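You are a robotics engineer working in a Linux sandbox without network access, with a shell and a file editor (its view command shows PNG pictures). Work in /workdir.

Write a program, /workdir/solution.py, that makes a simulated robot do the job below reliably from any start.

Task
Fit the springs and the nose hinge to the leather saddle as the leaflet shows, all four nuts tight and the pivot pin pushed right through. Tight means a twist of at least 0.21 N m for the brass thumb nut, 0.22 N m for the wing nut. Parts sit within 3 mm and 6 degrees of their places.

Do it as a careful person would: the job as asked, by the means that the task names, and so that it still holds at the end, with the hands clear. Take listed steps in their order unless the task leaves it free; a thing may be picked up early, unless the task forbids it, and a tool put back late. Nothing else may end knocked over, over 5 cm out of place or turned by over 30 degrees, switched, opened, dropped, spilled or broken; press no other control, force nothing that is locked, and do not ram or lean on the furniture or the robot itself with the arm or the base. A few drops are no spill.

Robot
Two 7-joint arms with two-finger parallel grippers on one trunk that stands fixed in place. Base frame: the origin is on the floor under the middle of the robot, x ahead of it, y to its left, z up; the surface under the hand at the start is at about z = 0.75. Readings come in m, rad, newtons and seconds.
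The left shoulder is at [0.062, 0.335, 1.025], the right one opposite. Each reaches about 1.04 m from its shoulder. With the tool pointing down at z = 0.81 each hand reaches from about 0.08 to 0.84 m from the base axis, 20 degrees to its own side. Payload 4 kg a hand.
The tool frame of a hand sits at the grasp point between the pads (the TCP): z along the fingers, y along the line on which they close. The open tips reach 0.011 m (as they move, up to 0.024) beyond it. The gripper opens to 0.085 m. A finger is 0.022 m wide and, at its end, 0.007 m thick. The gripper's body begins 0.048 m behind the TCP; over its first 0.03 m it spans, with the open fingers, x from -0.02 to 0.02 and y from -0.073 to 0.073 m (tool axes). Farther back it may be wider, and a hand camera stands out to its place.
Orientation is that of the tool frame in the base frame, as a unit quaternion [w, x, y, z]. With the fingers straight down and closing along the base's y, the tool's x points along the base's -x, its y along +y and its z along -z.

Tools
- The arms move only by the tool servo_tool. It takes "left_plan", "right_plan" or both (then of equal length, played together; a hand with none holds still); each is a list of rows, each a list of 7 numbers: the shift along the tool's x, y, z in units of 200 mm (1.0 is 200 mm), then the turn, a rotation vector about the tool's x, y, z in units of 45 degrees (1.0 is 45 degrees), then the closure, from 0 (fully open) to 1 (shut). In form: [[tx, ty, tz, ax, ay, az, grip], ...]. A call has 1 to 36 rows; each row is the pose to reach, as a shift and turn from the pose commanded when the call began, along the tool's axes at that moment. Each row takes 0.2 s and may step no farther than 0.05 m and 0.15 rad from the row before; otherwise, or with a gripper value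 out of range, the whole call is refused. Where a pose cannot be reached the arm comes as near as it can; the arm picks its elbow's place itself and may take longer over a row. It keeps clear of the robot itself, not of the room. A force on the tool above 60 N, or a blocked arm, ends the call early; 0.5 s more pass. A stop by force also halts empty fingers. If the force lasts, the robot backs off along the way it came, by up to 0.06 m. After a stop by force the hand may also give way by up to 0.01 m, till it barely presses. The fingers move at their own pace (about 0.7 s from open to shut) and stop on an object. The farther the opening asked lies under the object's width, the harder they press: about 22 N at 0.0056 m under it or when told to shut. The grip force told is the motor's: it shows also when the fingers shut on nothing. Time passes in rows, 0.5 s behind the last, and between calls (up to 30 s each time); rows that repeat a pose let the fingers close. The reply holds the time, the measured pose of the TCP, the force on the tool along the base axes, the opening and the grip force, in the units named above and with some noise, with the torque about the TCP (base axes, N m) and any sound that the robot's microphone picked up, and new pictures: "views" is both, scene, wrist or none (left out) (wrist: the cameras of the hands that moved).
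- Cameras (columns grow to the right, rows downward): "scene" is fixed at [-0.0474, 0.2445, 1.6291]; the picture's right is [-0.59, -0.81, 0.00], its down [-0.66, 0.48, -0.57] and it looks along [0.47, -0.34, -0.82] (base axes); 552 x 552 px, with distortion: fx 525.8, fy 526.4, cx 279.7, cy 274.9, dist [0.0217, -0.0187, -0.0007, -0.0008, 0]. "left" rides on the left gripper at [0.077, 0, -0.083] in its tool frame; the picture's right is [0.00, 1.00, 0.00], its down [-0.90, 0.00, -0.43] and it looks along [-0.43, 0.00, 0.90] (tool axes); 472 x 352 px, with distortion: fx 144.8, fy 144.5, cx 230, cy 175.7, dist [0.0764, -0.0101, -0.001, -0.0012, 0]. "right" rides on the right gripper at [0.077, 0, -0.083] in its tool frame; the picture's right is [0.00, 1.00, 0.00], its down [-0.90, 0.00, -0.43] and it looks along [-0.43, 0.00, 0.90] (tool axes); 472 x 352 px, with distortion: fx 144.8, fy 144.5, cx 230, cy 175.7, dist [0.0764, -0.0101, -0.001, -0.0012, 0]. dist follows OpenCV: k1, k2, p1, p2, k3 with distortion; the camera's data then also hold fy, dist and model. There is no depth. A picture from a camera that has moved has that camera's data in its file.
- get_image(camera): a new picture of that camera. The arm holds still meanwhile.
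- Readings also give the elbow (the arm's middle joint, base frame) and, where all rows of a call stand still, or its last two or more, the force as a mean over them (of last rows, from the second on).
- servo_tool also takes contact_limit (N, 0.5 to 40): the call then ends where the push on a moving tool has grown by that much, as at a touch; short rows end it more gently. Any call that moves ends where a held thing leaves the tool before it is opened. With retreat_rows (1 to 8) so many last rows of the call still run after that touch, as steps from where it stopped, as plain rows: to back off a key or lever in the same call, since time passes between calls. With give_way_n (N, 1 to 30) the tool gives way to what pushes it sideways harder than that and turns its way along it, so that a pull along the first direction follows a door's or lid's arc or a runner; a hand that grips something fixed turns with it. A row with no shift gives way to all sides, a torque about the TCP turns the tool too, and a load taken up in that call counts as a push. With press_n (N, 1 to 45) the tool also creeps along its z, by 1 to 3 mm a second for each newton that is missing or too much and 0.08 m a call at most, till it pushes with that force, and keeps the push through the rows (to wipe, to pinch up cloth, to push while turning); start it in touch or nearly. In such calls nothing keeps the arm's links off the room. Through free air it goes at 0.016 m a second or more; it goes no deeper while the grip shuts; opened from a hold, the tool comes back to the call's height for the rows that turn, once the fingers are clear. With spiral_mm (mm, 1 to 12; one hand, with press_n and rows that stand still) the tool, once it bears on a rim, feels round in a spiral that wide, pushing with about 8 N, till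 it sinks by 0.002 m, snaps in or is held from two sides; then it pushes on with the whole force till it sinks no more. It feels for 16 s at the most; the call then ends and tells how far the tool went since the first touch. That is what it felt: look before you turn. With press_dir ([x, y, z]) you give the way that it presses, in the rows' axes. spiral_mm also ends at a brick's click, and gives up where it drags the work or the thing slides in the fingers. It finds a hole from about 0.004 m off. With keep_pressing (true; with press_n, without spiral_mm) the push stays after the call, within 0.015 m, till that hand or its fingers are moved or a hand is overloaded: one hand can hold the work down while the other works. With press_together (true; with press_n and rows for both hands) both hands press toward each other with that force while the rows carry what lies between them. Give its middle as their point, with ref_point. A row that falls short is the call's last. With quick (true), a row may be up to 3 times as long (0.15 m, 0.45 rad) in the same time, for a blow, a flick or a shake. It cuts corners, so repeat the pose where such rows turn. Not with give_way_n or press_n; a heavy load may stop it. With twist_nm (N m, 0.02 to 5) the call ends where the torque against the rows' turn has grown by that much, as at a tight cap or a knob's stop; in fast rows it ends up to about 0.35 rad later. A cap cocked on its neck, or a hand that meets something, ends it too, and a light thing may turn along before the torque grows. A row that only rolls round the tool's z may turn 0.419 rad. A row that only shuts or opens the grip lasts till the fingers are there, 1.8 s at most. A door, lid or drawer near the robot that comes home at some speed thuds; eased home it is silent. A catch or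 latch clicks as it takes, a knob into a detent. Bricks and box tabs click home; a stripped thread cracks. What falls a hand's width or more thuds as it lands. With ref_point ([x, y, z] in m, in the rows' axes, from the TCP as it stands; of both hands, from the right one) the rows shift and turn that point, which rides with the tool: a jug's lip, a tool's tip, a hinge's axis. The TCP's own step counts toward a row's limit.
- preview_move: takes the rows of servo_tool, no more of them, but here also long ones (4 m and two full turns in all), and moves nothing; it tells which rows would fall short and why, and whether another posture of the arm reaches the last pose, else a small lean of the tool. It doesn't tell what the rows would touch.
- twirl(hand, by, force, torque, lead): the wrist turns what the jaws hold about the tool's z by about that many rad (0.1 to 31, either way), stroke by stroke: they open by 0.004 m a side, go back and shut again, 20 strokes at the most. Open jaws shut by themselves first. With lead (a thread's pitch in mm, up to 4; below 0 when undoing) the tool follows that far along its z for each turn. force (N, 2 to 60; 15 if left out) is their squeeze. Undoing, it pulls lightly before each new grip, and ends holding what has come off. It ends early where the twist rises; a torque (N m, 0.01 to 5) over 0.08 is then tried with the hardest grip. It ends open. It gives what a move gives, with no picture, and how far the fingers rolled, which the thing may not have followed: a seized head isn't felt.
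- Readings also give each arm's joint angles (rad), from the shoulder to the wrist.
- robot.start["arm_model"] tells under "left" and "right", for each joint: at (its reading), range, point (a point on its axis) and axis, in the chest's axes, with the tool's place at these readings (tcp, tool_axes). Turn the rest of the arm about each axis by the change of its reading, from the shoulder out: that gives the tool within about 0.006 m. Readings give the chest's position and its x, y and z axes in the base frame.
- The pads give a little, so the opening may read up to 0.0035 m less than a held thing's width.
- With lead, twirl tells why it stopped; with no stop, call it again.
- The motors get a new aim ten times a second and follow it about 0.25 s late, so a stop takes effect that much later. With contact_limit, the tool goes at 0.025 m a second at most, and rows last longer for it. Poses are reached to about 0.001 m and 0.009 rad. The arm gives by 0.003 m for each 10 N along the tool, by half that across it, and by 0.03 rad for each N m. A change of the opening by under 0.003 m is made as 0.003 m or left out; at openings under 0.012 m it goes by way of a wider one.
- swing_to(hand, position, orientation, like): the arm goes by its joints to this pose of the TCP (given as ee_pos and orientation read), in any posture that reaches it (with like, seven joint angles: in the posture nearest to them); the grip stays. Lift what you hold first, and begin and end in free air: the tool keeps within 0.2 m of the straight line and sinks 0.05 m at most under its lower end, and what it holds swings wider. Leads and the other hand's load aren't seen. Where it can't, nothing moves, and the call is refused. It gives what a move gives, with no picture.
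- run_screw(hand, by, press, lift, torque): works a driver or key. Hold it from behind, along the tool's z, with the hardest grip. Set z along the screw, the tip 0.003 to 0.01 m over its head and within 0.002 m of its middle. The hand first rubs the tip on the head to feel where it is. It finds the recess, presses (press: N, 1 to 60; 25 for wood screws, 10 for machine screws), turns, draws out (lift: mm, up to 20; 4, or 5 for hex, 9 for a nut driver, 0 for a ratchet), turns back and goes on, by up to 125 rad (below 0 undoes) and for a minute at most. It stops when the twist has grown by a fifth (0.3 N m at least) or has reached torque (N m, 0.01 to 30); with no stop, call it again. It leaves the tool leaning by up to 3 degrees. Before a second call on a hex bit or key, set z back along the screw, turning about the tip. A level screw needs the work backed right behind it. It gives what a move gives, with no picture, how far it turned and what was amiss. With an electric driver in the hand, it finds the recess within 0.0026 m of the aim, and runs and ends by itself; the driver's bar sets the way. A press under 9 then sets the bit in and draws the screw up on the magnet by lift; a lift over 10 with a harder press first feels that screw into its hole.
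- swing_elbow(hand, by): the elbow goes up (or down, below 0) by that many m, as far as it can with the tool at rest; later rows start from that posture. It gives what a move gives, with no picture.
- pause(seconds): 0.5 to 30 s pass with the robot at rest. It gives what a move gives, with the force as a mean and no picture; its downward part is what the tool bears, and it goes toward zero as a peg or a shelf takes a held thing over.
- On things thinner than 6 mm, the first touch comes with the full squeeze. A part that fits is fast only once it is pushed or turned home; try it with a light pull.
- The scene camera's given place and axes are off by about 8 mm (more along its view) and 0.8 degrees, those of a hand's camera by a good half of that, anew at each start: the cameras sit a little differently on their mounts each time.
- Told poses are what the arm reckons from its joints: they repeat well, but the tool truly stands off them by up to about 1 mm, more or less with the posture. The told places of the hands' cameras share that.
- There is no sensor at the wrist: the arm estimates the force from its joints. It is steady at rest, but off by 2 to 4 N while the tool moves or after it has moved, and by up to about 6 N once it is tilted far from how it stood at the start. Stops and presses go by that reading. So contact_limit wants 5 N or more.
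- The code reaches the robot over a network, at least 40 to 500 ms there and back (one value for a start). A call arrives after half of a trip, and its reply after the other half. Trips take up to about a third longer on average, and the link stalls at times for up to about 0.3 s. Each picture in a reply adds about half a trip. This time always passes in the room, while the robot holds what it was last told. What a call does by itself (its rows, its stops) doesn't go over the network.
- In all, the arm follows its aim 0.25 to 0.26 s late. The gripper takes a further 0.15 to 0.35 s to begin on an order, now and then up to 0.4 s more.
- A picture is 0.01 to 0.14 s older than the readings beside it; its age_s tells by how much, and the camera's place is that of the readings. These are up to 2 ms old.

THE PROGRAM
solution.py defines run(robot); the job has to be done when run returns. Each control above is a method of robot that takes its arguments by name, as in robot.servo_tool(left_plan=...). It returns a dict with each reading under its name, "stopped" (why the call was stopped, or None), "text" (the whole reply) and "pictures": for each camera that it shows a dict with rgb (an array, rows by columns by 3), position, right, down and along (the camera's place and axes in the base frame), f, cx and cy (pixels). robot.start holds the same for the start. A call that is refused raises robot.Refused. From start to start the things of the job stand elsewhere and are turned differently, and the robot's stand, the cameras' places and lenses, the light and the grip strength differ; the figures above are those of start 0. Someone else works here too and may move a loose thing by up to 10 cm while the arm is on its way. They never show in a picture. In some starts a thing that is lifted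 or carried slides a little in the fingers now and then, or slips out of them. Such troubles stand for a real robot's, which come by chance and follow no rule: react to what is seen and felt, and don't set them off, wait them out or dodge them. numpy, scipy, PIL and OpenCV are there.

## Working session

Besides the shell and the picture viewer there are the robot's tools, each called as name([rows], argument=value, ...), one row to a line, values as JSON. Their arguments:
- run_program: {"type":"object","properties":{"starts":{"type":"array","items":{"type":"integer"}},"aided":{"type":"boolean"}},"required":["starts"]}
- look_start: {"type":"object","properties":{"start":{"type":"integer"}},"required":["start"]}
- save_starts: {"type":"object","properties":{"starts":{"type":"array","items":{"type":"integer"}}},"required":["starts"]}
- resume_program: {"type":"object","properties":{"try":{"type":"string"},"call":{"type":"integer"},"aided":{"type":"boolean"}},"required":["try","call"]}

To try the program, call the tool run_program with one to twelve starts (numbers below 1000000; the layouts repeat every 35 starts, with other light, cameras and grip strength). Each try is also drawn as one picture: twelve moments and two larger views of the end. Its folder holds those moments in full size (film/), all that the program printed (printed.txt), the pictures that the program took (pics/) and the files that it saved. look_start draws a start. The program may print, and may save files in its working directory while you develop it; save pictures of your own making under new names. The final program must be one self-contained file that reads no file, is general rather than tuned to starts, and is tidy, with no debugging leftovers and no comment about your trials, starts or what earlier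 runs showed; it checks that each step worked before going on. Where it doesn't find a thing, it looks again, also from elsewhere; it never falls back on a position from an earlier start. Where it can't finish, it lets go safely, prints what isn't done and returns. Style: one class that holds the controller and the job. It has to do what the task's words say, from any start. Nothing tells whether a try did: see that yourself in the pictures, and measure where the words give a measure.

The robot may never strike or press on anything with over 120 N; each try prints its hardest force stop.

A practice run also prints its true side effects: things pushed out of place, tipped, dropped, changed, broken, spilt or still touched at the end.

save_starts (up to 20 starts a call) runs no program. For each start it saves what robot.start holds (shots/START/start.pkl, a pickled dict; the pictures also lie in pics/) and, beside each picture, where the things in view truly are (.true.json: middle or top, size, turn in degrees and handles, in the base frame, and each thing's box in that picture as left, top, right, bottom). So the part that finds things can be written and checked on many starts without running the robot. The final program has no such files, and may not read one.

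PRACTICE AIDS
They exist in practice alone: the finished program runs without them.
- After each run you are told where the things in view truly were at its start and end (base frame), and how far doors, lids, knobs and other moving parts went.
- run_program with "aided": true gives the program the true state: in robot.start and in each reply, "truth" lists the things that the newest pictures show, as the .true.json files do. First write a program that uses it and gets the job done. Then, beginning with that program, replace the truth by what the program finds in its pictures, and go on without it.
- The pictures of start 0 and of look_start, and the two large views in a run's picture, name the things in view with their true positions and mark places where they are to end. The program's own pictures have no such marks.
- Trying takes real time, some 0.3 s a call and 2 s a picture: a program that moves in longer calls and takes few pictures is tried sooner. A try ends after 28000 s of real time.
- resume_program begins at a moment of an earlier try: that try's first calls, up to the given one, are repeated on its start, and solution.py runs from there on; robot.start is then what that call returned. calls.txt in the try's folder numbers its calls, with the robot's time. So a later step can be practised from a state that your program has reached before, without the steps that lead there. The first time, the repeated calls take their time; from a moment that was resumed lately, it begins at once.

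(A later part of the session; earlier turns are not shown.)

```bash
cd /workdir && cat src/c_arm.py src/e_plan.py
```

```text
# ---------------------------------------------------------------- arms and hands

SIDES = {'left': 1, 'right': -1}
FULL_OPENING = 0.085
PAD_HALF_WIDTH, PAD_LENGTH = 0.011, 0.036


def tool_pose(position, yaw, tilt=0):
    """Fingers down, the camera toward yaw; a positive tilt lowers the camera's side."""
    return shift(position) @ turn(Z, yaw) @ turn(Y, tilt) @ turn(X, 180)


def tilt_of(poses):
    return np.degrees(np.arccos(np.clip(-poses[..., 2, 2], -1, 1)))


def plumb(pose):
    """The tool pose, turned the shortest way till the fingers point down."""
    return pose @ turn(unit(np.cross(pose[:3, 2], -Z)) @ pose[:3, :3], tilt_of(pose))


def rolled_like(pose, other):
    """A tool pose, turned about its own axis to the bearing of another."""
    return pose @ turn(Z, heading((inverse(pose) @ other)[:, 0]))


def raised(pose, height):
    return shift(0, 0, height) @ pose


def tip_reach(opening):
    """How far the fingertips, which swing on links, stand beyond the TCP."""
    return np.sqrt(0.055 ** 2 - (opening / 2 - 0.006) ** 2) - 0.0306


@functools.cache
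def hand_shape(narrow, wide):
    """The room that a hand and its wrist take while the opening (whole mm) goes from narrow to wide."""
    def finger(opening):
        y, z = opening / 2, tip_reach(opening * MM) / MM
        return [prism([(y, z), (y + 7.5, z), (y + 14, z - 37), (y, z - 37)], -11, 11, 0),
                prism([(y, z - 30), (y + 13, z - 28), (y + 31, z - 47), (y + 31, z - 58), (y, z - 52)], -14, 14, 0),
                prism([(y + 1, z - 39), (y + 14, z - 39), (y + 31, z - 51), (60 + y / 5, -60 - y * 0.7), (38, -90), (7, -80)],
                      -20, 20, 0)]

    links = [np.vstack(pair) for pair in zip(finger(narrow), finger(wide))]
    camera = apply(shift(77, 0, -83) @ turn(Y, -25), prism(plate(-15, 15, -18, 18), -32, 1))
    pieces = [link * [1, side, 1] for link in links for side in (1, -1)] + [
        prism(plate(-34, 34, -42, 42, 8, 8), -100, -60), camera, rod(47, -355, -100)[::2],
        prism(plate(0, 70, -47, 47), -185, -135), prism(plate(-56, 0, -16, 16), -130, -90)]
    hulls = [ConvexHull(np.unique(piece, axis=0) * MM) for piece in pieces]
    corners = [hull.points[hull.vertices] for hull in hulls]
    planes = [np.unique(hull.equations.round(6), axis=0) for hull in hulls]
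    return Record(**{name: Record(pieces=corners[which], planes=planes[which])
                     for name, which in (('pads', slice(2)), ('rest', slice(2, None)), ('in_view', slice(7)))})


def hand_at(narrow, wide=None):
    return hand_shape(round(float(narrow) / MM), round(float(wide or narrow) / MM))


def gap_to(shape, pose, points, enough=0.03):
    """The least distance, up to enough, from points to a shape of convex pieces at a pose."""
    local = apply(inverse(pose), points)
    corners = np.vstack(shape.pieces)
    local = local[((local > corners.min(0) - enough) & (local < corners.max(0) + enough)).all(1)]
    for piece, faces in zip(shape.pieces, shape.planes):
        near = local[((local > piece.min(0) - enough) & (local < piece.max(0) + enough)).all(1)]
        if len(near):
            enough = min(enough, (near @ faces[:, :3].T + faces[:, 3]).max(1).min())
    return enough


def lowest(shape, poses):
    corners = np.vstack(shape.pieces, dtype=np.float32)
    return (np.float32(poses[..., 2, :3]) @ corners.T).min(-1) + poses[..., 2, 3]


def arm_figures(start, side):
    """An arm as two links between a ball shoulder and a ball wrist, each of which turns about z, y and z."""
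    model = start['arm_model'][side]
    points = np.array(model['point'])
    shoulder = np.r_[points[0, :2], points[1, 2]]
    return Record(side=side, shoulder=shoulder + start['chest position'],
                  upper=np.linalg.norm(points[3] - shoulder), lower=np.linalg.norm(points[5] - points[3]),
                  hand=np.linalg.norm(model['tcp'] - points[5]), limits=np.degrees(model['range'])[:, 1],
                  signs=np.array([-SIDES[side], 1, SIDES[side], 1, SIDES[side], 1, SIDES[side]]))


def ball_angles(turns, branch):
    """The z-y-z angles of rotation matrices; branch gives the sign of the middle one."""
    return np.degrees(np.c_[np.arctan2(branch * turns[:, 1, 2], branch * turns[:, 0, 2]),
                            branch * np.arccos(np.clip(turns[:, 2, 2], -1, 1)),
                            np.arctan2(branch * turns[:, 2, 1], -branch * turns[:, 2, 0])])


def span_to(arm, poses):
    """The way from the shoulder to the wrist."""
    return poses[..., :3, 3] - arm.hand * poses[..., :3, 2] - arm.shoulder


def within_reach(arm, poses):
    lengths = np.linalg.norm(span_to(arm, poses), axis=-1)
    return (lengths > 0.27) & (lengths < arm.upper + arm.lower - 0.005)


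def posture(arm, pose, roll_room=0):
    """Easy joint angles for a tool pose, leaving the last joint roll_room to turn on; None if out of reach."""
    if not within_reach(arm, pose):
        return None
    span = span_to(arm, pose)
    length = np.linalg.norm(span)
    along = span / length
    up = unit(Z - along * along[2])
    swivel = np.tile(np.arange(-20, 71, 15), 2)
    branch = np.repeat([1, -1], len(swivel) // 2)
    foot = (arm.upper ** 2 - arm.lower ** 2 + length ** 2) / (2 * length)
    outward = (np.outer(np.cos(np.radians(swivel)), up)
               - np.outer(np.sin(np.radians(swivel)), SIDES[arm.side] * np.cross(along, up)))
    elbow = along * foot + outward * np.sqrt(arm.upper ** 2 - foot ** 2)
    upper, lower = unit(elbow), unit(span - elbow)
    hinge = unit(np.cross(upper, lower))
    at_shoulder = np.stack([np.cross(hinge, upper), hinge, upper], 2)
    at_wrist = np.stack([np.cross(hinge, lower), hinge, lower], 1) @ pose[:3, :3] * [-1, -1, 1]
    joints = np.c_[ball_angles(at_shoulder, np.where(at_shoulder[:, 2, 0] < 0, 1, -1)),
                   np.full(len(swivel), angle_between(upper[0], lower[0])), ball_angles(at_wrist, branch)]
    allowed = (np.abs(joints) < arm.limits - 7).all(1) & (joints[:, 6] + roll_room < arm.limits[6] - 7)
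    strain = (np.abs(swivel - 10) + 2 * np.maximum(0, 25 - np.abs(joints[:, 5]))
              + np.maximum(0, np.abs(joints[:, 4]) - 60))
    return joints[np.where(allowed, strain, np.inf).argmin()] if allowed.any() else None


def tool_at(arm, joints):
    """The tool pose for joint angles."""
    pose = shift(arm.shoulder)
    for axis, angle, link in zip((Z, Y, Z, Y, Z, Y, Z), joints, (0, 0, arm.upper, arm.lower, 0, 0, arm.hand)):
        pose = pose @ turn(axis, angle) @ shift(0, 0, link)
    return pose @ turn(Z, 180)


def line(a, b, count):
    """Evenly spaced poses after a, up to b."""
    step = step_between(a, b)
    return [a @ nudge(step * (i + 1) / count) for i in range(count)]


def leaning_out(arm, pose, degrees):
    """The pose turned about the TCP so that the wrist comes toward the shoulder."""
    axis = unit(np.cross(pose[:3, 3] - arm.shoulder, Z))
    return pose @ turn(axis @ pose[:3, :3], degrees)


def reachable(arm, pose, roll_room=0):
    """The pose, leaned and drawn toward or away from the shoulder as little as lets the arm take it; else None."""
    outward = unit(span_to(arm, pose) * [1, 1, 0])
    for distance, lean in itertools.product(sorted(np.arange(-0.3, 0.21, 0.02), key=abs), (0, 10, 20)):
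        option = leaning_out(arm, shift(outward * distance) @ pose, lean)
        if posture(arm, option, roll_room) is not None:
            return option
    return None


def at_level(arm, pose, level, roll_room=0):
    """The pose lifted to a level, if it is lower and the arm can get there."""
    lifted = reachable(arm, raised(pose, level - pose[2, 3]), roll_room) if level > pose[2, 3] else None
    return pose if lifted is None else lifted
# ---------------------------------------------------------------- planning grasps

HOVER, SHOVE = 0.022, 0.036


def cloud_of(things, focus=None):
    """Points on things; away from the focus they are thinned out."""
    clouds = [np.zeros((1, 3))]
    for thing in things:
        skin, edges = apply(thing.pose, thing.kind.body.skin), apply(thing.pose, thing.kind.body.points)
        points = np.vstack([skin, edges[thing.kind.body.sharp]])
        close = np.zeros(len(points), bool) if focus is None else np.linalg.norm(points - focus, axis=1) < 0.07
        clouds += [points[close], points[~close][::7], apply(thing.pose, thing.kind.corners[::3])]
    return np.vstack(clouds)


def surroundings(things, focus):
    """What a hand has to keep clear of: well known ground, which the pads may come close to, and the rest."""
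    ground = cloud_of([thing for thing in things if not thing.loose], focus)
    loose = cloud_of([thing for thing in things if thing.loose], focus)
    return Record(ground=ground, loose=loose, all=np.vstack([ground, loose]))


def room_round(pose, opening, points, load=None):
    """The least distance of a hand and its load from the table and from points."""
    hand = hand_at(opening)
    shapes = [(hand.pads, pose), (hand.rest, pose)] + ([(load.part.kind.body, pose @ inverse(load.grasp))] if load else [])
    return min(min(gap_to(shape, at, points, 0.05), lowest(shape, at) - TABLE) for shape, at in shapes)


def way_out(pose):
    """The steepest way up that keeps a part between the pads untouched."""
    return unit(Z - pose[:3, 1] * pose[2, 1])


def tilt_cost(tilts):
    return np.where(tilts < 76, 0.25 * tilts + 0.4 * np.maximum(0, tilts - 45), np.inf)


def crowding(arm, pose, width, spare, scene, ways, roll_room=0):
    """A cost for how tight it is to grip or let go at a pose and to leave along ways; infinite where it cannot be done."""
    hand = hand_at(width, width + spare)
    if not within_reach(arm, pose) or lowest(hand.pads, pose) < TABLE + MM or lowest(hand.rest, pose) < TABLE + 4 * MM:
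        return np.inf
    poses = [pose] + [shift(way * share) @ pose for way in ways for share in (0.4, 1)]
    gap, beside = 10 * MM, gap_to(hand.pads, raised(pose, 4 * MM), scene.ground, 5 * MM)
    for each in poses:
        if (beside < 1.8 * MM or (gap := gap_to(hand.pads, each, scene.loose, gap)) < 2.5 * MM
                or gap_to(hand.pads, each, scene.ground, 2 * MM) < MM
                or (gap := gap_to(hand.rest, each, scene.all, gap)) < 2.5 * MM):
            return np.inf
    postures = [posture(arm, each, roll_room) for each in poses[::2]]
    if any(joints is None for joints in postures):
        return np.inf
    wrist, forearm_twist = arm.shoulder + span_to(arm, pose), max(abs(joints[4]) for joints in postures)
    return (2 * (10 - gap / MM) + 3 * (5 - beside / MM) ** 2 + 200 * max(0, 0.24 - wrist[0])
            + 0.15 * max(0, forearm_twist - (15 if roll_room else 60)))


def pad_placings(hold):
    """Tool poses, before any spin, at which the pads cover enough of a grip's bearing, with their costs."""
    corners = prism(plate(-PAD_HALF_WIDTH, PAD_HALF_WIDTH, -PAD_LENGTH, 0), 0, 0, 1)
    for tilt, across, depth in itertools.product(range(-170, 181, 10), range(-9, 10, 3), np.arange(1, 21, 1.25)):
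        tips = tool_pose(hold.bearing.mean(0), 0, tilt) @ shift(across * MM, 0, depth * MM)
        x, _, z = apply(inverse(tips), hold.bearing).T
        inside = np.minimum(PAD_HALF_WIDTH - np.abs(x), np.minimum(-z, z + PAD_LENGTH))
        if (inside > 0).mean() > 0.45 and apply(tips, corners)[:, 2].min() >= hold.floor:
            cost = 30 * (inside <= 0).mean() - 4 * np.minimum(inside / MM, 5).mean() + 0.2 * (abs(across) + depth)
            yield tips @ shift(0, 0, -tip_reach(hold.width)), cost


def rivets_in_sight(arm, pose):
    view = Record(**{**vars(arm.view), 'pose': pose @ inverse(arm.view.tool) @ arm.view.pose})
    pixels = project(view, apply(arm.saddle, RIVETS))
    return (in_picture(view, pixels) & (pixels[:, 1] < 195)).sum()


def lean_for(part_kind, grasps):
    return np.clip(tilt_of(grasps) - 50, 0, part_kind.lean)


def eased(part_kind, grasp):
    """An upright part, leant on its foot so that the hand need not tilt so far."""
    pose = turn(unit(np.cross(grasp[:3, 2], -Z)), lean_for(part_kind, grasp))
    return raised(pose, -apply(pose, part_kind.corners)[:, 2].min())


def best_goal(plan, goals, scene):
    """The cost, part pose and free fall of the easiest way to bring a grasped part to one of the goals."""
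    arm, seat, grasp = plan.arm, plan.seat, plan.grasp
    if seat:
        goals = [(cost + 3 * max(0, 12 - rivets_in_sight(arm, goal @ shift(seat.length * Z) @ grasp)), goal)
                 for cost, goal in goals if tilt_of(goal @ grasp) < seat.steepest]
    else:
        leant = eased(plan.part.kind, grasp)
        goals = [(cost + 0.4 * angle_between(leant[:3, 2], Z), goal @ leant) if goal[2, 2] > 0.999 else (cost, goal)
                 for cost, goal in goals]
    best = np.inf, None, 0
    for cost, goal in sorted(((cost + tilt_cost(tilt_of(goal @ grasp)), goal) for cost, goal in goals), key=first):
        for fall in np.arange(0, seat.free_fall + 1e-6, 4 * MM) if seat else [0]:
            if cost + 0.15 * fall / MM < best[0]:
                pose = goal @ shift(fall * Z) @ grasp
                ways = [0.03 * way_out(pose)] + ([goal[:3, 2] * (seat.length + HOVER - fall)] if seat else [])
                tight = crowding(arm, pose, plan.hold.width, 8 * MM, scene, ways, ROLL_ROOM if seat and seat.twist else 0)
                best = min(best, (cost + 0.15 * fall / MM + tight, goal, fall), key=first)
    return best


def with_turning(goals, tool, grasp):
    """The goals, made dearer by how far the hand has to turn for them."""
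    return [(cost + 0.03 * np.linalg.norm(step_between(tool, goal @ grasp)[3:]), goal) for cost, goal in goals]


def grasps_of(hold):
    """All tool poses, in the part's frame, that take a grip, and their costs."""
    hold.placings = hold.placings or [np.array(column) for column in zip(*pad_placings(hold))]
    placings, costs = hold.placings
    middle = shift(hold.bearing.mean(0))
    return (np.vstack([hold.frame @ middle @ turn(Z, spin) @ inverse(middle) @ placings for spin in hold.spins]),
            np.tile(costs, len(hold.spins)) + hold.cost)


def times_failed(part, poses):
    """How often a hand that was turned like each of the poses has failed at a part."""
    return sum((np.abs((poses[:, :3, 1:3] * failed[:3, 1:3]).sum(1)).min(1) > 0.9 for failed in part.failed_picks),
               np.zeros(len(poses)))


def picks_of(arm, part, hold, ground, goals, seat):
    """The cheapest ways to put the pads on a part, and a sample of the others, each with the least cost of its ending."""
    grasps, costs = grasps_of(hold)
    rolls = not hold.sure and abs(part.pose[2, 0]) > 0.8
    poses = [part.pose if part.kind.period and not rolls else unrolled(part.pose)]
    if part.kind.reversible:
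        poses.append(poses[0] @ shift(part.kind.middle) @ ON_HEAD @ shift(-part.kind.middle))
    if seat and seat.twist:
        costs = np.where((tilt_of(grasps) < 1) & (np.abs(grasps[:, :2, 3]).max(1) < 0.1 * MM), costs, np.inf)
    if goals[0][1][2, 2] > 0.999 and not seat:
        endings = tilt_cost(tilt_of(grasps) - lean_for(part.kind, grasps))
    else:
        tilts = np.min([tilt_of(goal @ grasps) for _, goal in goals[:24]], 0)
        endings = tilt_cost(np.where(tilts < seat.steepest, tilts, 180) if seat else tilts)
    for pose in poses:
        picks, hand = pose @ grasps, hand_at(hold.width)
        heights = lowest(hand.pads, picks) - ground
        totals = costs + (4 * (heights / MM + tilt_cost(tilt_of(picks))) if rolls else tilt_cost(tilt_of(picks)))
        totals = totals + 25 * times_failed(part, picks)
        order = np.flatnonzero((totals + endings < np.inf) & (heights > 0) & within_reach(arm, picks))
        order = order[lowest(hand.rest, picks[order]) > ground + 4 * MM]
        order = order[np.argsort((totals + endings)[order])]
        for k in np.r_[order[:400], order[400::len(order) // 2400 * 2 + 1]]:
            yield Record(cost=totals[k], ending=endings[k], arm=arm, part=part, seat=seat, hold=hold,
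                         pick=picks[k].copy(), grasp=grasps[k].copy())


def plan_transfer(arm, part, goals, others, seat=None):
    """The easiest way for an arm to take a part and bring it to one of the goals (cost, pose); None if there is none."""
    if not goals or seat and seat.twist and part.pose[2, 2] < 0.998:
        return None
    here = surroundings(others, middle_of(part))
    there = surroundings(others, goals[0][1][:3, 3] if seat else None)
    itself = cloud_of([part], middle_of(part))
    ground = max(min(foot_of(part), surface_under(middle_of(part)[None], others)[0]), TABLE)
    options = [option for hold in part.kind.grips if hold.sure or not seat
               for option in picks_of(arm, part, hold, ground, goals, seat)]
    best, endings = Record(cost=np.inf), collections.defaultdict(dict)
    for option in sorted(options, key=lambda option: option.cost + option.ending):
        pick, width = option.pick, option.hold.width
        held = inverse(option.grasp)[:3, 0 if part.kind.period else 2:].round(4)
        alike, place = endings[width, *held[:, :-1].ravel()], tuple(held[:, -1])
        ending = alike.get(place, min(alike.values()) if len(alike) > 40 else option.ending)
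        if option.cost + ending >= best.cost - 2:
            continue
        for spare, cramped in ((7 * MM, 12), (14 * MM, 0)):
            cost = option.cost + cramped + crowding(arm, pick, width, spare, here, [0.035 * way_out(pick)])
            if cost - cramped + ending >= best.cost:
                break
            if cost + ending < best.cost and gap_to(hand_at(width + spare).rest, pick, itself) > 2 * MM:
                if place not in alike:
                    alike[place] = best_goal(option, goals, there)[0]
                if cost + alike[place] < best.cost:
                    best = Record(**{**vars(option), 'cost': cost + alike[place], 'spare': spare})
    if best.cost == np.inf:
        return None
    _, best.goal, best.fall = best_goal(best, with_turning(goals, best.pick, best.grasp), there)
    return best


def open_ways(part, scene, outline):
    """The level directions in which a part can be pushed without leaving an outline, each with the room it then has."""
    skin = cloud_of([part])[1:]
    standing = cKDTree(scene.all[scene.all[:, 2] > foot_of(part) + 3 * MM, :2])
    for bearing in range(0, 360, 15):
        steps = np.outer(np.linspace(0, SHOVE, 5), apply(turn(Z, bearing), X))
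        gaps = np.array([standing.query((skin + step)[:, :2])[0] for step in steps])
        insets = [cv2.pointPolygonTest(outline, tuple((middle_of(part) + step)[:2]), True) for step in steps]
        if gaps.min() > min(gaps[0].min(), 5 * MM) - MM and insets[-1] > min(insets[0], 0.03):
            yield unit(steps[-1]), gaps[-1].mean()


def shoving_poses(arm, part, skin, way):
    """Costs, tool poses and openings with which fingertips stand shut behind a part, or astride it."""
    middle, across, shut = middle_of(part), np.cross(Z, way), hand_at(0)
    behind, astride = ((middle - skin) @ way).max() + 6 * MM, 2 * np.abs((skin - middle) @ across).max() + 8 * MM
    for height, yaw, rake, lean in itertools.product((2, 6, 12), range(0, 360, 90), (0, 20, 45), (0, 10, 20)):
        if foot_of(part) + (height + 2) * MM > skin[:, 2].max():
            break
        tips = shift(middle) @ turn(across, rake) @ tool_pose(0 * Z, heading(way) + yaw)
        over = leaning_out(arm, tips, lean) @ shift(-tip_reach(0) * Z)
        over = raised(over, foot_of(part) + height * MM - lowest(shut.pads, over))
        cost = height + 0.5 * lean + 0.2 * rake + 25 * times_failed(part, over[None])[0]
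        if rake < 45:
            poses = (shift(-back * way) @ over for back in itertools.count(behind, 2 * MM))
            yield cost, next(pose for pose in poses if gap_to(shut.pads, pose, skin, 5 * MM) > 3.5 * MM), 0
        if yaw % 180 == lean == 0 and astride < FULL_OPENING:
            for shy in (0, 6, 12):
                yield cost + 1.5 * shy, shift((shy * MM + PAD_HALF_WIDTH * over[:3, 2] @ way) * way) @ over, astride


def plan_shove(arm, part, others, outline):
    """The best way to push or tug a part into the open; None if there is none."""
    skin, scene = cloud_of([part], middle_of(part))[1:], surroundings(others, middle_of(part))
    options = [(cost - 2 * room / MM, pose, opening, (SHOVE + (0 if opening else 5 * MM)) * way)
               for way, room in open_ways(part, scene, outline) for cost, pose, opening in shoving_poses(arm, part, skin, way)]
    best = Record(cost=np.inf)
    for cost, pose, opening, sweep in sorted(options, key=first):
        if cost < best.cost - 10:
            cost += crowding(arm, pose, 0, opening, scene, [-0.06 * pose[:3, 2], sweep, sweep + 0.03 * Z])
            if cost < best.cost:
                best = Record(cost=cost, pose=pose, opening=opening, sweep=sweep)
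    return best if best.cost < np.inf else None


def leant_to(arm, nut):
    """A nut's pose; where the arm is too short to stand plumb over it, it leans as little as will do."""
    middle = nut @ shift(0.01 * Z)
    options = (leaning_out(arm, middle, degrees) for degrees in np.arange(0, 8, 0.25))
    return next((each for each in options if within_reach(arm, each @ shift(0.053 * Z) @ ON_HEAD)), middle) @ shift(-0.01 * Z)


def seat_goals(arm, seat):
    goal, period = arm.saddle @ seat.pose, seat.kind.period or 15
    if seat.twist:
        goal, period = leant_to(arm, goal), 15
    return [(20 * angle_between(goal[:3, 2], Z) if seat.twist else 0, goal @ turn(Z, spin)) for spin in range(0, 360, period)]


def stance(part_kind):
    """How a part has to lie to be taken straight to its seat."""
    return ON_SIDE if part_kind is PIN else np.eye(4)


def reaches_seat(arm, seat, others):
    """Whether an arm could fill a seat if the part were handed to it."""
    handed = thing_at(seat.kind, shift(0.4, 0.4 * SIDES[arm.side], TABLE + 0.12) @ stance(seat.kind))
    return plan_transfer(arm, handed, seat_goals(arm, seat), others, seat) is not None


def neighbours_of(part, others):
    """The loose parts that may be in the way of taking a part, the nearest first."""
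    skin = cKDTree(cloud_of([part])[1:])
    gaps = [(skin.query(cloud_of([other])[1:])[0].min(), other) for other in others if other.loose and other.kind.grips]
    return [other for gap, other in sorted(gaps, key=first) if gap < 0.06]


def free_spots(part_kind, things, outline, arms, near, apart=0):
    """Roomy places within an outline, near a point but at least apart from it, that one of the arms reaches from above."""
    grid = level_grid(*np.c_[outline.min(0), outline.max(0)].ravel(), TABLE, 0.015).reshape(-1, 3)
    reach = np.linalg.norm((part_kind.corners - part_kind.middle)[:, :2], axis=1).max()
    reach = part_kind.radius if part_kind is PIN else reach
    grid[:, 2] = surface_under(grid, [thing for thing in things if thing.kind is BOARD], reach + 0.01)
    rooms, points = np.zeros(len(grid)), cloud_of(things)
    for level in np.unique(grid[:, 2]):
        standing = points[points[:, 2] > level + 3 * MM, :2]
        rooms[grid[:, 2] == level] = cKDTree(standing).query(grid[grid[:, 2] == level, :2])[0] - reach
    rooms[np.linalg.norm(grid - near, axis=1) < apart] = 0
    costs = 300 * np.maximum(0, 0.045 - rooms) + 10 * np.linalg.norm(grid - near, axis=1)
    spots = []
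    for k in np.argsort(costs):
        if (len(spots) < 8 and rooms[k] > 0.018 and cv2.pointPolygonTest(outline, tuple(grid[k, :2]), True) > reach
                and all(np.linalg.norm(grid[k] - spot) > 0.05 for _, spot in spots)
                and any(posture(arm, tool_pose(grid[k] + 0.1 * Z, 0)) is not None for arm in arms)):
            spots.append((costs[k] - costs.min(), grid[k]))
    return spots


def resting_goals(part_kind, attitude, spots):
    """Poses of a part in an attitude, turned any way about the vertical, on the spots."""
    goals = []
    for spin in (0,) if part_kind.period == 360 or abs(attitude[2, 2]) > 0.999 else (0, 180):
        pose = (unrolled(attitude) if part_kind.period == 0 or part_kind is WING_NUT else attitude) @ turn(Z, spin)
        pose = shift(-apply(pose, part_kind.middle)) @ pose
        pose = raised(pose, -apply(pose, part_kind.corners)[:, 2].min())
        goals += [(cost, shift(spot) @ turn(Z, yaw) @ pose) for cost, spot in spots for yaw in range(0, 360, 30)]
    return sorted(goals, key=first)


def handy_goals(part_kind, goals, others, arms):
    """Those goals at which a part is upright, or lies so that a hand can come from its top to stand it up."""
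    points = cloud_of(others)

    def handy(goal):
        if goal[2, 2] > 0.9 or part_kind is PIN:
            return True
        pose = tool_pose(apply(goal, part_kind.middle), heading(-goal[:, 2]), -35) @ shift(-0.03 * Z)
        return any(posture(arm, pose) is not None for arm in arms) and gap_to(hand_at(0.05).rest, pose, points) > 5 * MM

    return [(cost, goal) for cost, goal in goals if handy(goal)]
```

```bash
cd /workdir && cat src/d_vision.py
```

```text
# ---------------------------------------------------------------- pictures

def colour_classes(rgb, grey):
    """For each of the COLOURS, 100 where a pixel may show it; glare may be any bright stuff."""
    balanced = np.log(rgb / grey + 6)
    red, yellow = balanced[..., 0] - balanced[..., 1], balanced[..., 1] - balanced[..., 2]
    glaring = rgb[..., :2].min(-1) > 235
    neutral = (red > -0.08) & (red < 0.12) & (yellow < 0.13)
    classes = {'iron': neutral & ~glaring | (rgb.max(-1) < 40), 'steel': neutral & (rgb[..., 1] > 70) | (rgb.min(-1) > 225),
               'leather': (red > 0.25) & (yellow > 0.15) & (yellow < 1.4 * red), 'red': (red > 0.3) & (red > 1.7 * yellow),
               'brass': (red > -0.06) & (yellow > 0.12 + 2.3 * red) | glaring, 'wood': (red > -0.04) & (yellow > 0.1) | glaring}
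    return np.uint8(np.stack([classes[colour] for colour in COLOURS], -1)) * 100


def hand_view(picture, arm, tool, opening):
    """A hand camera's picture with its data; free is how far its rays go before they meet a known thing."""
    told = shift(picture['position'])
    told[:3, :3] = Rotation.from_matrix(np.c_[picture['right'], picture['down'], picture['along']]).as_matrix()
    lens = np.array([[picture['f'], 0, picture['cx']], [0, picture['fy'], picture['cy']], [0, 0, 1]])
    rows, columns = picture['rgb'].shape[:2]
    view = Record(picture=picture, side=arm.side, tool=tool, opening=opening, told=told, pose=told @ arm.mount, lens=lens,
                  distortion=np.array(picture['dist'], float), smooth=cv2.GaussianBlur(np.float32(picture['rgb']), (0, 0), 0.5))
    pixels = np.dstack(np.meshgrid(np.arange(0.5, columns, 2), np.arange(0.5, rows, 2)))
    view.rays = np.float32(sight_lines(view, pixels) @ view.pose[:3, :3]).reshape(*pixels.shape[:2], 3)
    view.free = np.full(pixels.shape[:2], 9.0)
    view.classes = colour_classes(view.smooth, arm.grey)
    view = without(view, hand_at(opening).in_view, tool)
    view.free = cv2.erode(view.free, cv2.getStructuringElement(cv2.MORPH_CROSS, (3, 3)))
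    return view


def without(view, shape, pose):
    """The view in which a shape of convex pieces hides what is behind it and no longer passes for metal."""
    camera = inverse(pose) @ view.pose
    eye, rays, free = camera[:3, 3], view.rays @ camera[:3, :3].T, view.free.copy()
    for piece, faces in zip(shape.pieces, shape.planes):
        toward = unit(piece.mean(0) - eye)
        spread = (unit(piece - eye) @ toward).min()
        near = rays @ toward > (spread if spread > 0 else -1)
        free[near] = np.minimum(free[near], first_hit(faces, eye, rays[near]))
    classes = view.classes.copy()
    classes[cv2.resize(np.float32(free < view.free), classes.shape[1::-1]) > 0, :2] = 0
    return Record(**{**vars(view), 'free': free, 'classes': classes})


def masking(view, things):
    for thing in things:
        view = without(view, thing.kind.body, thing.pose)
    return view


def is_shown(view, points, pixels):
    cells = np.clip(pixels / 2 + 0.25, 0, np.array(view.free.shape[::-1]) - 1).astype(int)
    distances = np.linalg.norm(points - view.pose[:3, 3], axis=-1)
    return in_picture(view, pixels) & (distances < view.free[cells[..., 1], cells[..., 0]] + 4 * MM)


def colours_at(view, points, method=cv2.INTER_LINEAR):
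    """The colours at a two-dimensional array of points, and which of these the picture shows."""
    pixels = project(view, points)
    return sample(view.smooth, pixels, method), is_shown(view, points, pixels)


def level_grid(x0, x1, y0, y1, z, cell):
    x, y = np.meshgrid(np.arange(x0, x1, cell), np.arange(y0, y1, cell))
    return np.dstack([x, y, np.full(x.shape, z)])


# ---------------------------------------------------------------- the saddle

def rough_saddle(views):
    """The saddle's pose from its brown rim round a grey plate."""
    cell, half = 3 * MM, 80
    grid = level_grid(0.1, 1.1, -0.7, 0.7, TABLE + PLATE_TOP, cell)
    ridges, counts = 0, 0
    for view in views:
        colour, shown = colours_at(view, grid)
        redness = np.log((colour[..., 0] + 8) / (colour[..., 1] + 8))
        ridges += np.minimum(cv2.morphologyEx(redness, cv2.MORPH_TOPHAT, np.ones((13, 13))), 0.4) / 0.4 * shown
        counts += shown
    ridges = np.float32(ridges / np.maximum(counts, 1))
    matches = []
    for yaw in range(-45, 46, 2):
        outline = [np.int32((apply(turn(Z, yaw), RIVETS)[:, :2] / cell + half) * 8)]
        rim = cv2.polylines(np.zeros((2 * half + 1,) * 2, np.float32), outline, True, 1, 1, shift=3)
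        inside = cv2.fillPoly(rim * 0, outline, 1, shift=3)
        band = cv2.erode(inside, np.ones((5, 5))) - cv2.erode(inside, np.ones((11, 11)))
        _, score, _, (column, row) = cv2.minMaxLoc(cv2.filter2D(ridges, -1, rim / rim.sum() - band / band.sum()))
        matches.append((shift(*grid[row, column, :2], TABLE) @ turn(Z, yaw), score))
    return max(matches, key=lambda match: match[1])[0]


def rivets_seen(view, saddle, scales=(1,)):
    """The rivets, yellow or glinting white, near a guess of the saddle's pose: their places on it and their pixels."""
    grid = level_grid(-0.245, 0.105, -0.16, 0.16, RIVETS[0, 2], 0.5 * MM)
    colour, shown = colours_at(view, apply(saddle, grid), cv2.INTER_CUBIC)
    red, green, blue = colour.transpose(2, 0, 1)
    yellow = 1.3 * green - blue + 2 * np.maximum(np.minimum(red, green) - 200, 0)
    blobs = cv2.GaussianBlur(yellow, (0, 0), 3) - cv2.GaussianBlur(yellow, (0, 0), 5)
    peaks = ((blobs == cv2.dilate(blobs, np.ones((17, 17)))) & (blobs > 3) & shown
             & ((red > 1.15 * blue) & (red > green) | (red > 230)))
    spots, pixels = grid[peaks][:, :2], project(view, apply(saddle, grid[peaks]))
    best = 0, None
    for yaw, scale in itertools.product(range(-8, 9), scales):
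        places = apply(turn(Z, yaw), RIVETS)[:, :2] * scale
        offsets = (spots[:, None] - places).reshape(-1, 2)
        offsets = offsets[np.linalg.norm(offsets, axis=1) < 0.03]
        if len(offsets):
            votes = np.exp(-0.5 * ((offsets[:, None] - offsets) ** 2).sum(2) / (1.5 * MM) ** 2).sum(1)
            if votes.max() > best[0]:
                best = votes.max(), places + offsets[votes.argmax()]
    if best[0] < 4:
        return RIVETS[:0], pixels[:0]
    distances, nearest = cKDTree(spots).query(best[1])
    return RIVETS[distances < 3 * MM], pixels[nearest[distances < 3 * MM]]


def slid(pose, step):
    """A pose moved on the table by x and y (mm) and a turn."""
    return pose @ nudge([step[0], step[1], 0, 0, 0, step[2]])


def softened(errors):
    """Residuals whose squares grow only slowly for outliers."""
    return np.sign(errors) * np.sqrt(4 * np.log1p(errors ** 2 / 4))


def calibrate(views, saddle):
    """The camera's true place on its mount and the saddle's pose, from views taken with one hand."""
    sightings = [(view, *rivets_seen(view, saddle, np.arange(0.94, 1.061, 0.015))) for view in views]
    sightings = [sighting for sighting in sightings if len(sighting[1]) >= 10]
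    if len(sightings) < 2:
        return None

    def residuals(x, noise):
        errors = []
        for (view, places, pixels), play in zip(sightings, x[9:].reshape(-1, 6)):
            view.pose = view.told @ nudge(x[:6] + play)
            errors.append((project(view, apply(slid(saddle, x[6:9]), places)) - pixels).ravel() / noise)
        return np.r_[softened(np.concatenate(errors)), x[:6] / [4, 4, 8, 0.5, 0.5, 0.5],
                     (x[9:].reshape(-1, 6) / [0.5, 0.5, 0.5, 0.05, 0.05, 0.05]).ravel()]

    x = np.zeros(9 + 6 * len(sightings))
    for noise in (2, 0.2):
        x = least_squares(residuals, x, args=(noise,)).x
    return nudge(x[:6]), slid(saddle, x[6:9])


def colour_cast(views, saddle):
    """How a camera renders the grey of the saddle's plate."""
    points = apply(saddle, level_grid(-0.06, 0.04, -0.04, 0.04, PLATE_TOP, 4 * MM))
    grey = np.median(np.vstack([colour[shown] for colour, shown in (colours_at(view, points) for view in views)]), 0)
    return grey / grey.mean()


def refine_saddle(view, saddle):
    """The saddle's pose as one calibrated picture shows it, or None if too few rivets agree."""
    places, pixels = rivets_seen(view, saddle)
    if len(places) < 6:
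        return None

    def errors(x):
        return (project(view, apply(raised(slid(saddle, x), x[3] * MM), places)) - pixels).ravel()

    x = np.zeros(4)
    for noise in (10, 1, 0.2):
        x = least_squares(lambda x: np.r_[softened(errors(x) / noise), x[3] / 0.3], x).x
    return slid(saddle, x) if (np.abs(errors(x)).reshape(-1, 2).max(1) < 0.8).sum() >= 6 else None


# ---------------------------------------------------------------- fitting models to pictures

def inner_points(part_kind, count):
    skin = part_kind.body.skin
    return skin[np.linspace(0, len(skin) - 1, count).astype(int)] * 0.9 + part_kind.middle * 0.1


def colour_share(part_kind, pose, views):
    """How much of what the pictures show in a part's place has the part's colour."""
    points = apply(pose, inner_points(part_kind, 100))[None]
    matches = np.concatenate([sample(view.classes, pixels)[is_shown(view, points, pixels), part_kind.colour]
                              for view in views for pixels in [project(view, points)]])
    return matches.sum() / (len(matches) + 1) / 100


def edges_near(view, pixels, normals, reach):
    """How far along each normal the picture has an edge, and how clear that edge is (0 to 1)."""
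    steps = np.arange(-reach - 1, reach + 1.01, 0.5)
    across = pixels[:, None] + normals[:, None] * steps[:, None]
    along = normals[:, None, ::-1] * [0.5, -0.5]
    ahead, behind = (sample(view.smooth, across + side * along, cv2.INTER_CUBIC) for side in (1, -1))
    profile = (ahead + behind) / 2
    rise = np.linalg.norm(profile[:, 2:] - profile[:, :-2], axis=2)
    peak = (rise[:, 1:-1] >= rise[:, :-2]) & (rise[:, 1:-1] > rise[:, 2:])
    clarity = peak * rise[:, 1:-1] ** 2 / (rise[:, 1:-1] ** 2 + 3 * ((ahead - behind)[:, 2:-2] ** 2).sum(2) + 100)
    best = (clarity * rise[:, 1:-1] ** 0.3 * np.exp(-1.4 * (steps[2:-2] / reach) ** 2)).argmax(1)
    each = np.arange(len(best))
    before, at, after = (rise[each, best + k] for k in range(3))
    offsets = steps[best + 2] + np.clip(0.25 * (before - after) / np.minimum(before - 2 * at + after, -1e-6), -0.25, 0.25)
    return offsets, clarity[each, best]


def edge_offsets(part_kind, pose, view, index, reach):
    """Per edge sample: its miss in pixels, the edge's clarity, its length, and how the miss changes with the pose."""
    points = apply(pose, part_kind.body.points[index])
    probes = project(view, points[:, None] + np.vstack([0 * X, X, Y, Z]) * 0.1 * MM)
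    shown = is_shown(view, points, probes[:, 0])
    slopes = (probes[:, 1:] - probes[:, :1]) * 10
    runs = np.einsum('nk,nkj->nj', part_kind.body.runs[index] @ pose[:3, :3].T / MM, slopes)
    normals = unit(runs)[:, ::-1] * [1, -1]
    pull = np.einsum('nkj,nj->nk', slopes, normals)
    levers = np.radians(points - apply(pose, part_kind.middle)) / MM
    misses, clarity = edges_near(view, probes[:, 0], normals, reach)
    lengths = np.linalg.norm(runs, axis=1) * (0.8 * shown + 0.2 * in_picture(view, probes[:, 0]))
    return np.c_[misses, clarity * shown, lengths, np.linalg.norm(levers[:, :2], axis=1), pull, np.cross(levers, pull)]


def fit(part_kind, pose, views, slack, reaches=(3, 2.5, 2, 1.5, 1.5), axes=np.eye(3), by_glint=None):
    """A part, moved from a guessed pose until its edges lie on those of the pictures.

    Slack is how far it is expected to shift (mm) along the axes and to turn about them.
    Its support, from 0 to 1, is the share of its edges, of all directions, that the pictures bear out.
    A lying spacer mirrors the table, so that often only its glint is seen.
    """
    if by_glint is None and part_kind is SPACER and abs(pose[2, 2]) < 0.7:
        return max((fit(part_kind, pose, views, slack, reaches, axes, way) for way in (False, True)), key=score_of)
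    moved = np.zeros(6)
    spread = np.kron(np.eye(2), axes) / slack
    stiffness = spread @ spread.T
    for count, reach in enumerate([*reaches, 1.5]):
        if count % 3 == 0:
            up = pose[2, :3] if by_glint else None
            seen = [visible_edges(part_kind.body, apply(inverse(pose), view.pose[:3, 3]), up) for view in views]
        found = np.vstack([edge_offsets(part_kind, pose, view, index, reach) for view, index in zip(views, seen)])
        (misses, clarity, lengths, levers), rates = found[:, :4].T, found[:, 4:]
        if count < len(reaches):
            weighted = rates.T * clarity * np.minimum(lengths / 2, 1) / ((0.25 * reach) ** 2 + misses ** 2)
            step = np.linalg.solve(weighted @ rates + stiffness, weighted @ misses - stiffness @ moved)
            moved += step
            middle = apply(pose, part_kind.middle)
            pose = shift(middle) @ nudge(step) @ shift(-middle) @ pose
    ways = np.radians(np.arange(0, 180, 30))
    shares = np.c_[unit(rates[:, :2]) @ [np.cos(ways), np.sin(ways)], levers / levers.max()] ** 4 * lengths[:, None]
    supports = (clarity * np.exp(-2 * misses ** 2)) @ shares / (shares.sum(0) + 5)
    support = np.sqrt(supports.min() * supports.mean())
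    return Record(kind=part_kind, pose=pose, support=support,
                  score=support * min(1, 0.4 + (0.7 if part_kind in (BLOCK, WASHER) else 1.5) * colour_share(part_kind, pose, views)))


def score_of(part):
    return part.score


def best_spin(part_kind, pose, views, slack):
    """A fit that is tried at several turns where the part's winding shows them."""
    spins = range(0, 360, 90) if part_kind is SPRING else [0]
    return max((fit(part_kind, pose @ turn(Z, spin), views, slack) for spin in spins), key=score_of)


def middle_of(part):
    return apply(part.pose, part.kind.middle)


def foot_of(part):
    return apply(part.pose, part.kind.corners)[:, 2].min()


# ---------------------------------------------------------------- searching the table

LAYER = 4.5 * MM
WIDE_FIT = (4, 4, 4, 10, 10, 10), (5, 4, 3, 2.5, 2, 1.5)


def edge_volume(views, bounds, layers, level=TABLE, cell=2 * MM):
    """How well the pictures agree on a level edge, for eight directions, and on each colour, in layers over a surface."""
    grid = level_grid(*bounds, level, cell)
    votes = np.zeros((8 + len(COLOURS), layers, *grid.shape[:2]), np.int8)
    for layer in range(layers):
        field, tint, weights = 0, 0, 0.02
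        for view in views:
            points = grid + layer * LAYER * Z
            pixels = project(view, points)
            flat, shown = sample(view.smooth, pixels), is_shown(view, points, pixels)
            slope = cv2.Sobel(flat, -1, 1, 0, scale=1 / 8) + 1j * cv2.Sobel(flat, -1, 0, 1, scale=1 / 8)
            weight = np.float32(shown * unit(view.pose[:3, 3] - points)[..., 2] ** 6)
            field += weight * (slope ** 2).sum(2) / ((np.abs(slope) ** 2).sum(2) + 100)
            tint += weight[..., None] * sample(view.classes, pixels)
            weights += weight
        votes[:8, layer] = [-100 * (field * np.exp(-0.25j * np.pi * k)).real / weights for k in range(8)]
        votes[8:, layer] = tint.transpose(2, 0, 1) / weights
    return Record(grid=grid, cell=cell, open=np.ones(grid.shape[:2], np.uint8), votes=votes[:8], tints=votes[8:])


def guesses(part_kind, volume, count, variants=2):
    """The poses at which a part's edges, as seen from above, gather the most votes."""
    layers, rows, columns = volume.votes[0].shape
    votes = [each.ravel() for each in [*volume.votes, volume.tints[part_kind.colour]]]
    poses, ceiling = [], (layers - 5.6) * LAYER
    for rest in part_kind.rests:
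        rest = rest @ shift(-part_kind.middle)
        rest = raised(rest, -apply(rest, part_kind.corners)[:, 2].min())
        index = visible_edges(part_kind.body, apply(inverse(rest), 0.5 * Z))
        points, runs = apply(rest, part_kind.body.points[index]), part_kind.body.runs[index] @ rest[:3, :3].T
        reached = np.cumsum(np.linalg.norm(runs[:, :2], axis=1) * (points[:, 2] < ceiling))
        chosen = np.searchsorted(reached, (np.arange(60) + 0.5) / 60 * reached[-1])
        inner = apply(rest, inner_points(part_kind, 24))
        points, runs = np.vstack([points[chosen], inner[inner[:, 2] < ceiling]]), runs[chosen]
        period = part_kind.period if abs(rest[2, 2]) > 0.999 else 360
        if part_kind.reversible and abs(rest[2, 2]) < 0.001:
            period = 180
        yaws = np.arange(0, period or 1, np.clip(np.degrees(4 * MM / part_kind.radius), 2, 15))
        peaks = []
        for yaw in yaws:
            cells = np.round(apply(turn(Z, yaw), points) / [volume.cell, volume.cell, LAYER]).astype(int)
            total = np.zeros((6, rows, columns), np.int16)
            ways = np.round((heading(runs.T) + yaw) / 22.5).astype(int) % 8
            for offset, way in itertools.zip_longest(cells @ [1, columns, rows * columns], ways, fillvalue=8):
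                shifted = votes[way][max(offset, 0):offset + total.size]
                total.ravel()[max(-offset, 0):][:len(shifted)] += shifted
            top = total.max(0) * volume.open
            spots = np.argwhere((top == cv2.dilate(top, np.ones((5, 5)))) & (top > top.max() // 2))
            peaks += [(top[row, column], yaw, volume.grid[row, column] + total[:, row, column].argmax() * LAYER * Z)
                      for row, column in spots[np.argsort(-top[tuple(spots.T)])[:count]]]
        kept = []
        for _, yaw, place in sorted(peaks, key=lambda peak: -peak[0]):
            rivals = [other for other, there in kept if np.linalg.norm((place - there)[:2]) < 0.5 * part_kind.radius]
            if len(kept) < count and len(rivals) < variants and all(abs(wrap(yaw - other)) > 25 for other in rivals):
                kept.append((yaw, place))
        poses += [shift(place) @ turn(Z, yaw) @ rest for yaw, place in kept]
    return poses


def best_views(views, point, count=4):
    showing = [view for view in views if is_shown(view, point, project(view, point))]
    showing.sort(key=lambda view: np.linalg.norm(view.pose[:3, 3] - point))
    return [view for view in showing if view.side == showing[0].side][:count]


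def candidates(part_kind, volume, views, count, known):
    """Distinct places where the pictures may show a part; for the pin, these include the boards' cradle."""
    cradles = [thing.pose @ turn(Z, yaw) @ IN_CRADLE for thing in known if thing.kind is BOARD for yaw in (0, 180)]
    parts = []
    for pose in guesses(part_kind, volume, count) + (cradles if part_kind is PIN else []):
        near = best_views(views, apply(pose, part_kind.middle)) or views
        if part_kind.grips:
            parts.append(fit(part_kind, pose, near, (4, 4, 4, 6, 6, 8)))
        else:
            asides = np.linspace(-0.06, 0.06, 7) if part_kind is LEAFLET else [0]
            parts += [fit(part_kind, raised(pose, TABLE - pose[2, 3]) @ shift(aside * Y), near,
                          (9, 9, 1, 0.2, 0.2, 3), (9, 6, 4, 3, 2, 1.5)) for aside in asides]
    return parts


def overlap(part, other):
    """Whether two parts would take up the same room."""
    if np.linalg.norm(middle_of(part) - middle_of(other)) > part.kind.radius + other.kind.radius:
        return False
    outlines = [cv2.convexHull(np.float32(apply(each.pose, each.kind.corners)[:, :2] / MM)) for each in (part, other)]
    return cv2.intersectConvexConvex(*outlines)[0] > 0.6 * min(cv2.contourArea(outline) for outline in outlines)


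def choose(parts, wanted, taken=()):
    """The best supported of the candidate parts, one for each of the wanted kinds."""
    wanted, chosen = list(wanted), []
    for part in sorted(parts, key=lambda part: -part.score * (0.55 if part.kind is SPACER else 1)):
        likely = part.score > (0.14 if part.kind is SPACER else 0.2)
        if likely and part.kind in wanted and not any(overlap(part, other) for other in [*taken, *chosen]):
            wanted.remove(part.kind)
            chosen.append(part)
    return chosen


def close_off(volume, things, and_floor, verge):
    """Takes out of the search the votes that known things account for, and the floor with a verge of the table."""
    grey = (cv2.blur(np.float32(volume.tints[0, 0]), (5, 5)) > 50) & and_floor
    taken = cv2.dilate(cv2.erode(np.uint8(grey), np.ones((31, 31))), np.ones((29 + verge,) * 2))
    borders = np.zeros_like(taken)
    for thing in things:
        for piece in thing.kind.body.pieces:
            if apply(thing.pose, piece)[:, 2].max() < volume.grid[0, 0, 2] + MM:
                continue
            outline = cv2.convexHull(np.int32((apply(thing.pose, piece) - volume.grid[0, 0])[:, :2] / volume.cell + 0.5))
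            if thing.kind is BOARD:
                cv2.polylines(borders, [outline], True, 1)
            else:
                cv2.fillConvexPoly(taken, outline, 1)
    volume.open &= 1 - taken
    volume.tints[:, :, taken > 0] = 0
    for votes in volume.votes:
        votes[:, cv2.dilate(taken | borders, np.ones((5, 5))) > 0] //= 3


def search(views, bounds, wanted, known, level=TABLE):
    """Finds one thing for each of the wanted kinds within bounds, large ones first."""
    found = []
    for stage in ((LEAFLET, BOARD), (BAR, HINGE, SPRING), (BLOCK, CUP, WASHER, PIN, THUMB_NUT, WING_NUT, SPACER)):
        missing = [each for each in wanted if each in stage]
        if not missing:
            continue
        known_parts = [thing for thing in known + found if thing.kind is not BOARD]
        masked = [masking(view, known_parts) for view in views]
        volume = edge_volume(masked, bounds, 21 if SPRING in missing else 16, level)
        for count, verge in ((6, 0), (20, 0), (20, 44)):
            close_off(volume, known + found, LEAFLET not in stage and level == TABLE, verge)
            parts = [part for each in stage if each in missing
                     for part in candidates(each, volume, masked, count + 4 * missing.count(each), known + found)]
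            for part in parts:
                part.score *= 0.6 if part.kind not in PROPPED and hover_gap(part, known + found) > 9 * MM else 1
            for part in choose(parts, missing, [thing for thing in known + found if thing.kind.grips]):
                missing.remove(part.kind)
                found.append(part)
    return found


def around(point, reach):
    return point[0] - reach, point[0] + reach, point[1] - reach, point[1] + reach


def search_all(views, bounds, wanted, known, on_saddle=True):
    """Finds the wanted kinds within bounds, on the table or on the saddle's plate."""
    found = search(views, bounds, wanted, known)
    parts = [each for each in wanted if each.grips]
    if on_saddle:
        saddle = next(thing for thing in known if thing.kind is SADDLE)
        found += [each for each in search(views, around(middle_of(saddle), 0.16), parts, known, TABLE + PLATE_TOP)
                  if surface_under(middle_of(each)[None], [saddle])[0] > TABLE]
    return [each for each in found if not each.kind.grips] + choose(found, parts)


def surface_under(points, things, inset=0):
    """The height of the table, board or saddle plate under each point."""
    heights = np.full(len(points), TABLE)
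    for thing in things:
        if thing.kind in (BOARD, SADDLE):
            local = apply(inverse(thing.pose), points) * [1, 1, 0]
            for piece, faces in zip(thing.kind.body.pieces[:3], thing.kind.body.planes):
                walls = faces[np.abs(faces[:, 2]) < 0.05]
                heights[(local @ walls[:, :3].T + walls[:, 3]).max(1) < -inset] = TABLE + piece[:, 2].max()
    return heights


def hover_gap(part, things):
    corners = apply(part.pose, part.kind.corners)
    return (corners[:, 2] - surface_under(corners, [thing for thing in things
                                                    if thing.kind is BOARD or corners[:, 2].min() > TABLE + 0.03], 2 * MM)).min()


def unrolled(pose):
    """The pose spun about its own z so that its y lies level."""
    return pose @ turn(Z, np.degrees(np.arctan(pose[2, 1] / pose[2, 0])) if abs(pose[2, 0]) > 1e-6 else 0)


def levelled(part):
    """The part's pose with the axis that is nearest to upright made exactly so."""
    pose = part.pose if part.kind.period else unrolled(part.pose)
    axis = pose[:3, np.abs(pose[2, :3]).argmax()]
    axis = axis * np.sign(axis[2])
    return shift(middle_of(part)) @ turn(unit(np.cross(axis, Z)), angle_between(axis, Z)) @ shift(-middle_of(part)) @ pose


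def pinpoint(part, views, others):
    """The exact pose of a part near its known place, from close views."""
    def likelihood(each):
        gap, level = hover_gap(each, others), np.allclose(levelled(each)[:3, 2], each.pose[:3, 2], atol=1e-3)
        afloat = 0.9 if part.kind in PROPPED else 0.7
        return (each.score * (0.7 if gap < -4 * MM else afloat if gap > 3 * MM else 1)
                * (1 if level else 0.68 if part.kind in (SPRING, SPACER) else 0.86)
                * (1 if each.pose[2, 2] > 0.9 else 0.93 if each.pose[2, 2] > -0.7 else 0.8))

    def at_rest(each):
        rest = Record(kind=part.kind, pose=levelled(each))
        gap = hover_gap(rest, others)
        grounded = abs(gap) < (6 if part.kind in (SPRING, SPACER) else 3) * MM
        return best_spin(part.kind, raised(rest.pose, -gap * grounded), views, (3, 3, 0.001 if grounded else 3, 0.001, 0.001, 8))

    middle = middle_of(part)
    floor = TABLE + PLATE_TOP if foot_of(part) > TABLE + 0.035 else TABLE
    volume = edge_volume(views, around(middle, part.kind.radius + 0.025), 21, floor, 1.5 * MM)
    volume.open[np.linalg.norm((volume.grid - middle)[..., :2], axis=2) > 0.025] = 0
    fits = [fit(part.kind, pose, views, *WIDE_FIT) for pose in [part.pose] + guesses(part.kind, volume, 4, 4)]
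    best = max(fits, key=likelihood)
    centre = shift(middle_of(best))
    fits += [fit(part.kind, centre @ turn(Z, flip) @ turn(axis, degrees) @ inverse(centre) @ best.pose, views, *WIDE_FIT)
             for flip in (0, 180) for axis in best.pose[:3, :3].T for degrees in (22, -22)]
    fits = [best_spin(part.kind, each.pose, views, (3, 3, 3, 8, 8, 8)) for each in sorted(fits, key=likelihood)[-5:]]
    return max(fits + [at_rest(each) for each in fits], key=likelihood)


def has_moved(part, view):
    """Whether one more picture speaks against a part's known place."""
    still = fit(part.kind, part.pose, [view], [0.2] * 6, (1.5, 1.5))
    seen = fit(part.kind, part.pose, [view], (3, 3, 0.05, 0.05, 0.05, 3), (5, 4, 3, 2, 1.5))
    return still.score < max(0.12, 0.5 * seen.score)


def part_in_hand(part_kind, pose, view):
    """The pose of a held part, which may have slid or turned between the pads; None if it is not made out."""
    covered = apply(pose, part_kind.corners)[:, 2].max() - lowest(hand_at(view.opening).pads, view.tool)
    fits = [fit(part_kind, raised(pose, -drop * MM), [view], (2, 1, 1, 0.3, 2, 0.3), axes=view.tool[:3, :3])
            for drop in np.arange(0, np.clip(covered / MM, 7, 7 if part_kind is SPRING else 25), 3)]
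    seen = max(fits, key=lambda each: each.score * (1.25 if each is fits[0] else 1))
    return seen.pose if seen.score > 0.2 else None


def find_rails(views, boards):
    """The rails and the cradle that one of the boards carries."""
    return max((fit(RAILS, board.pose @ turn(Z, yaw), best_views(views, middle_of(board)) or views, [0.3] * 6, (2,))
                for board in boards for yaw in (0, 180)), key=lambda rails: rails.support)
```

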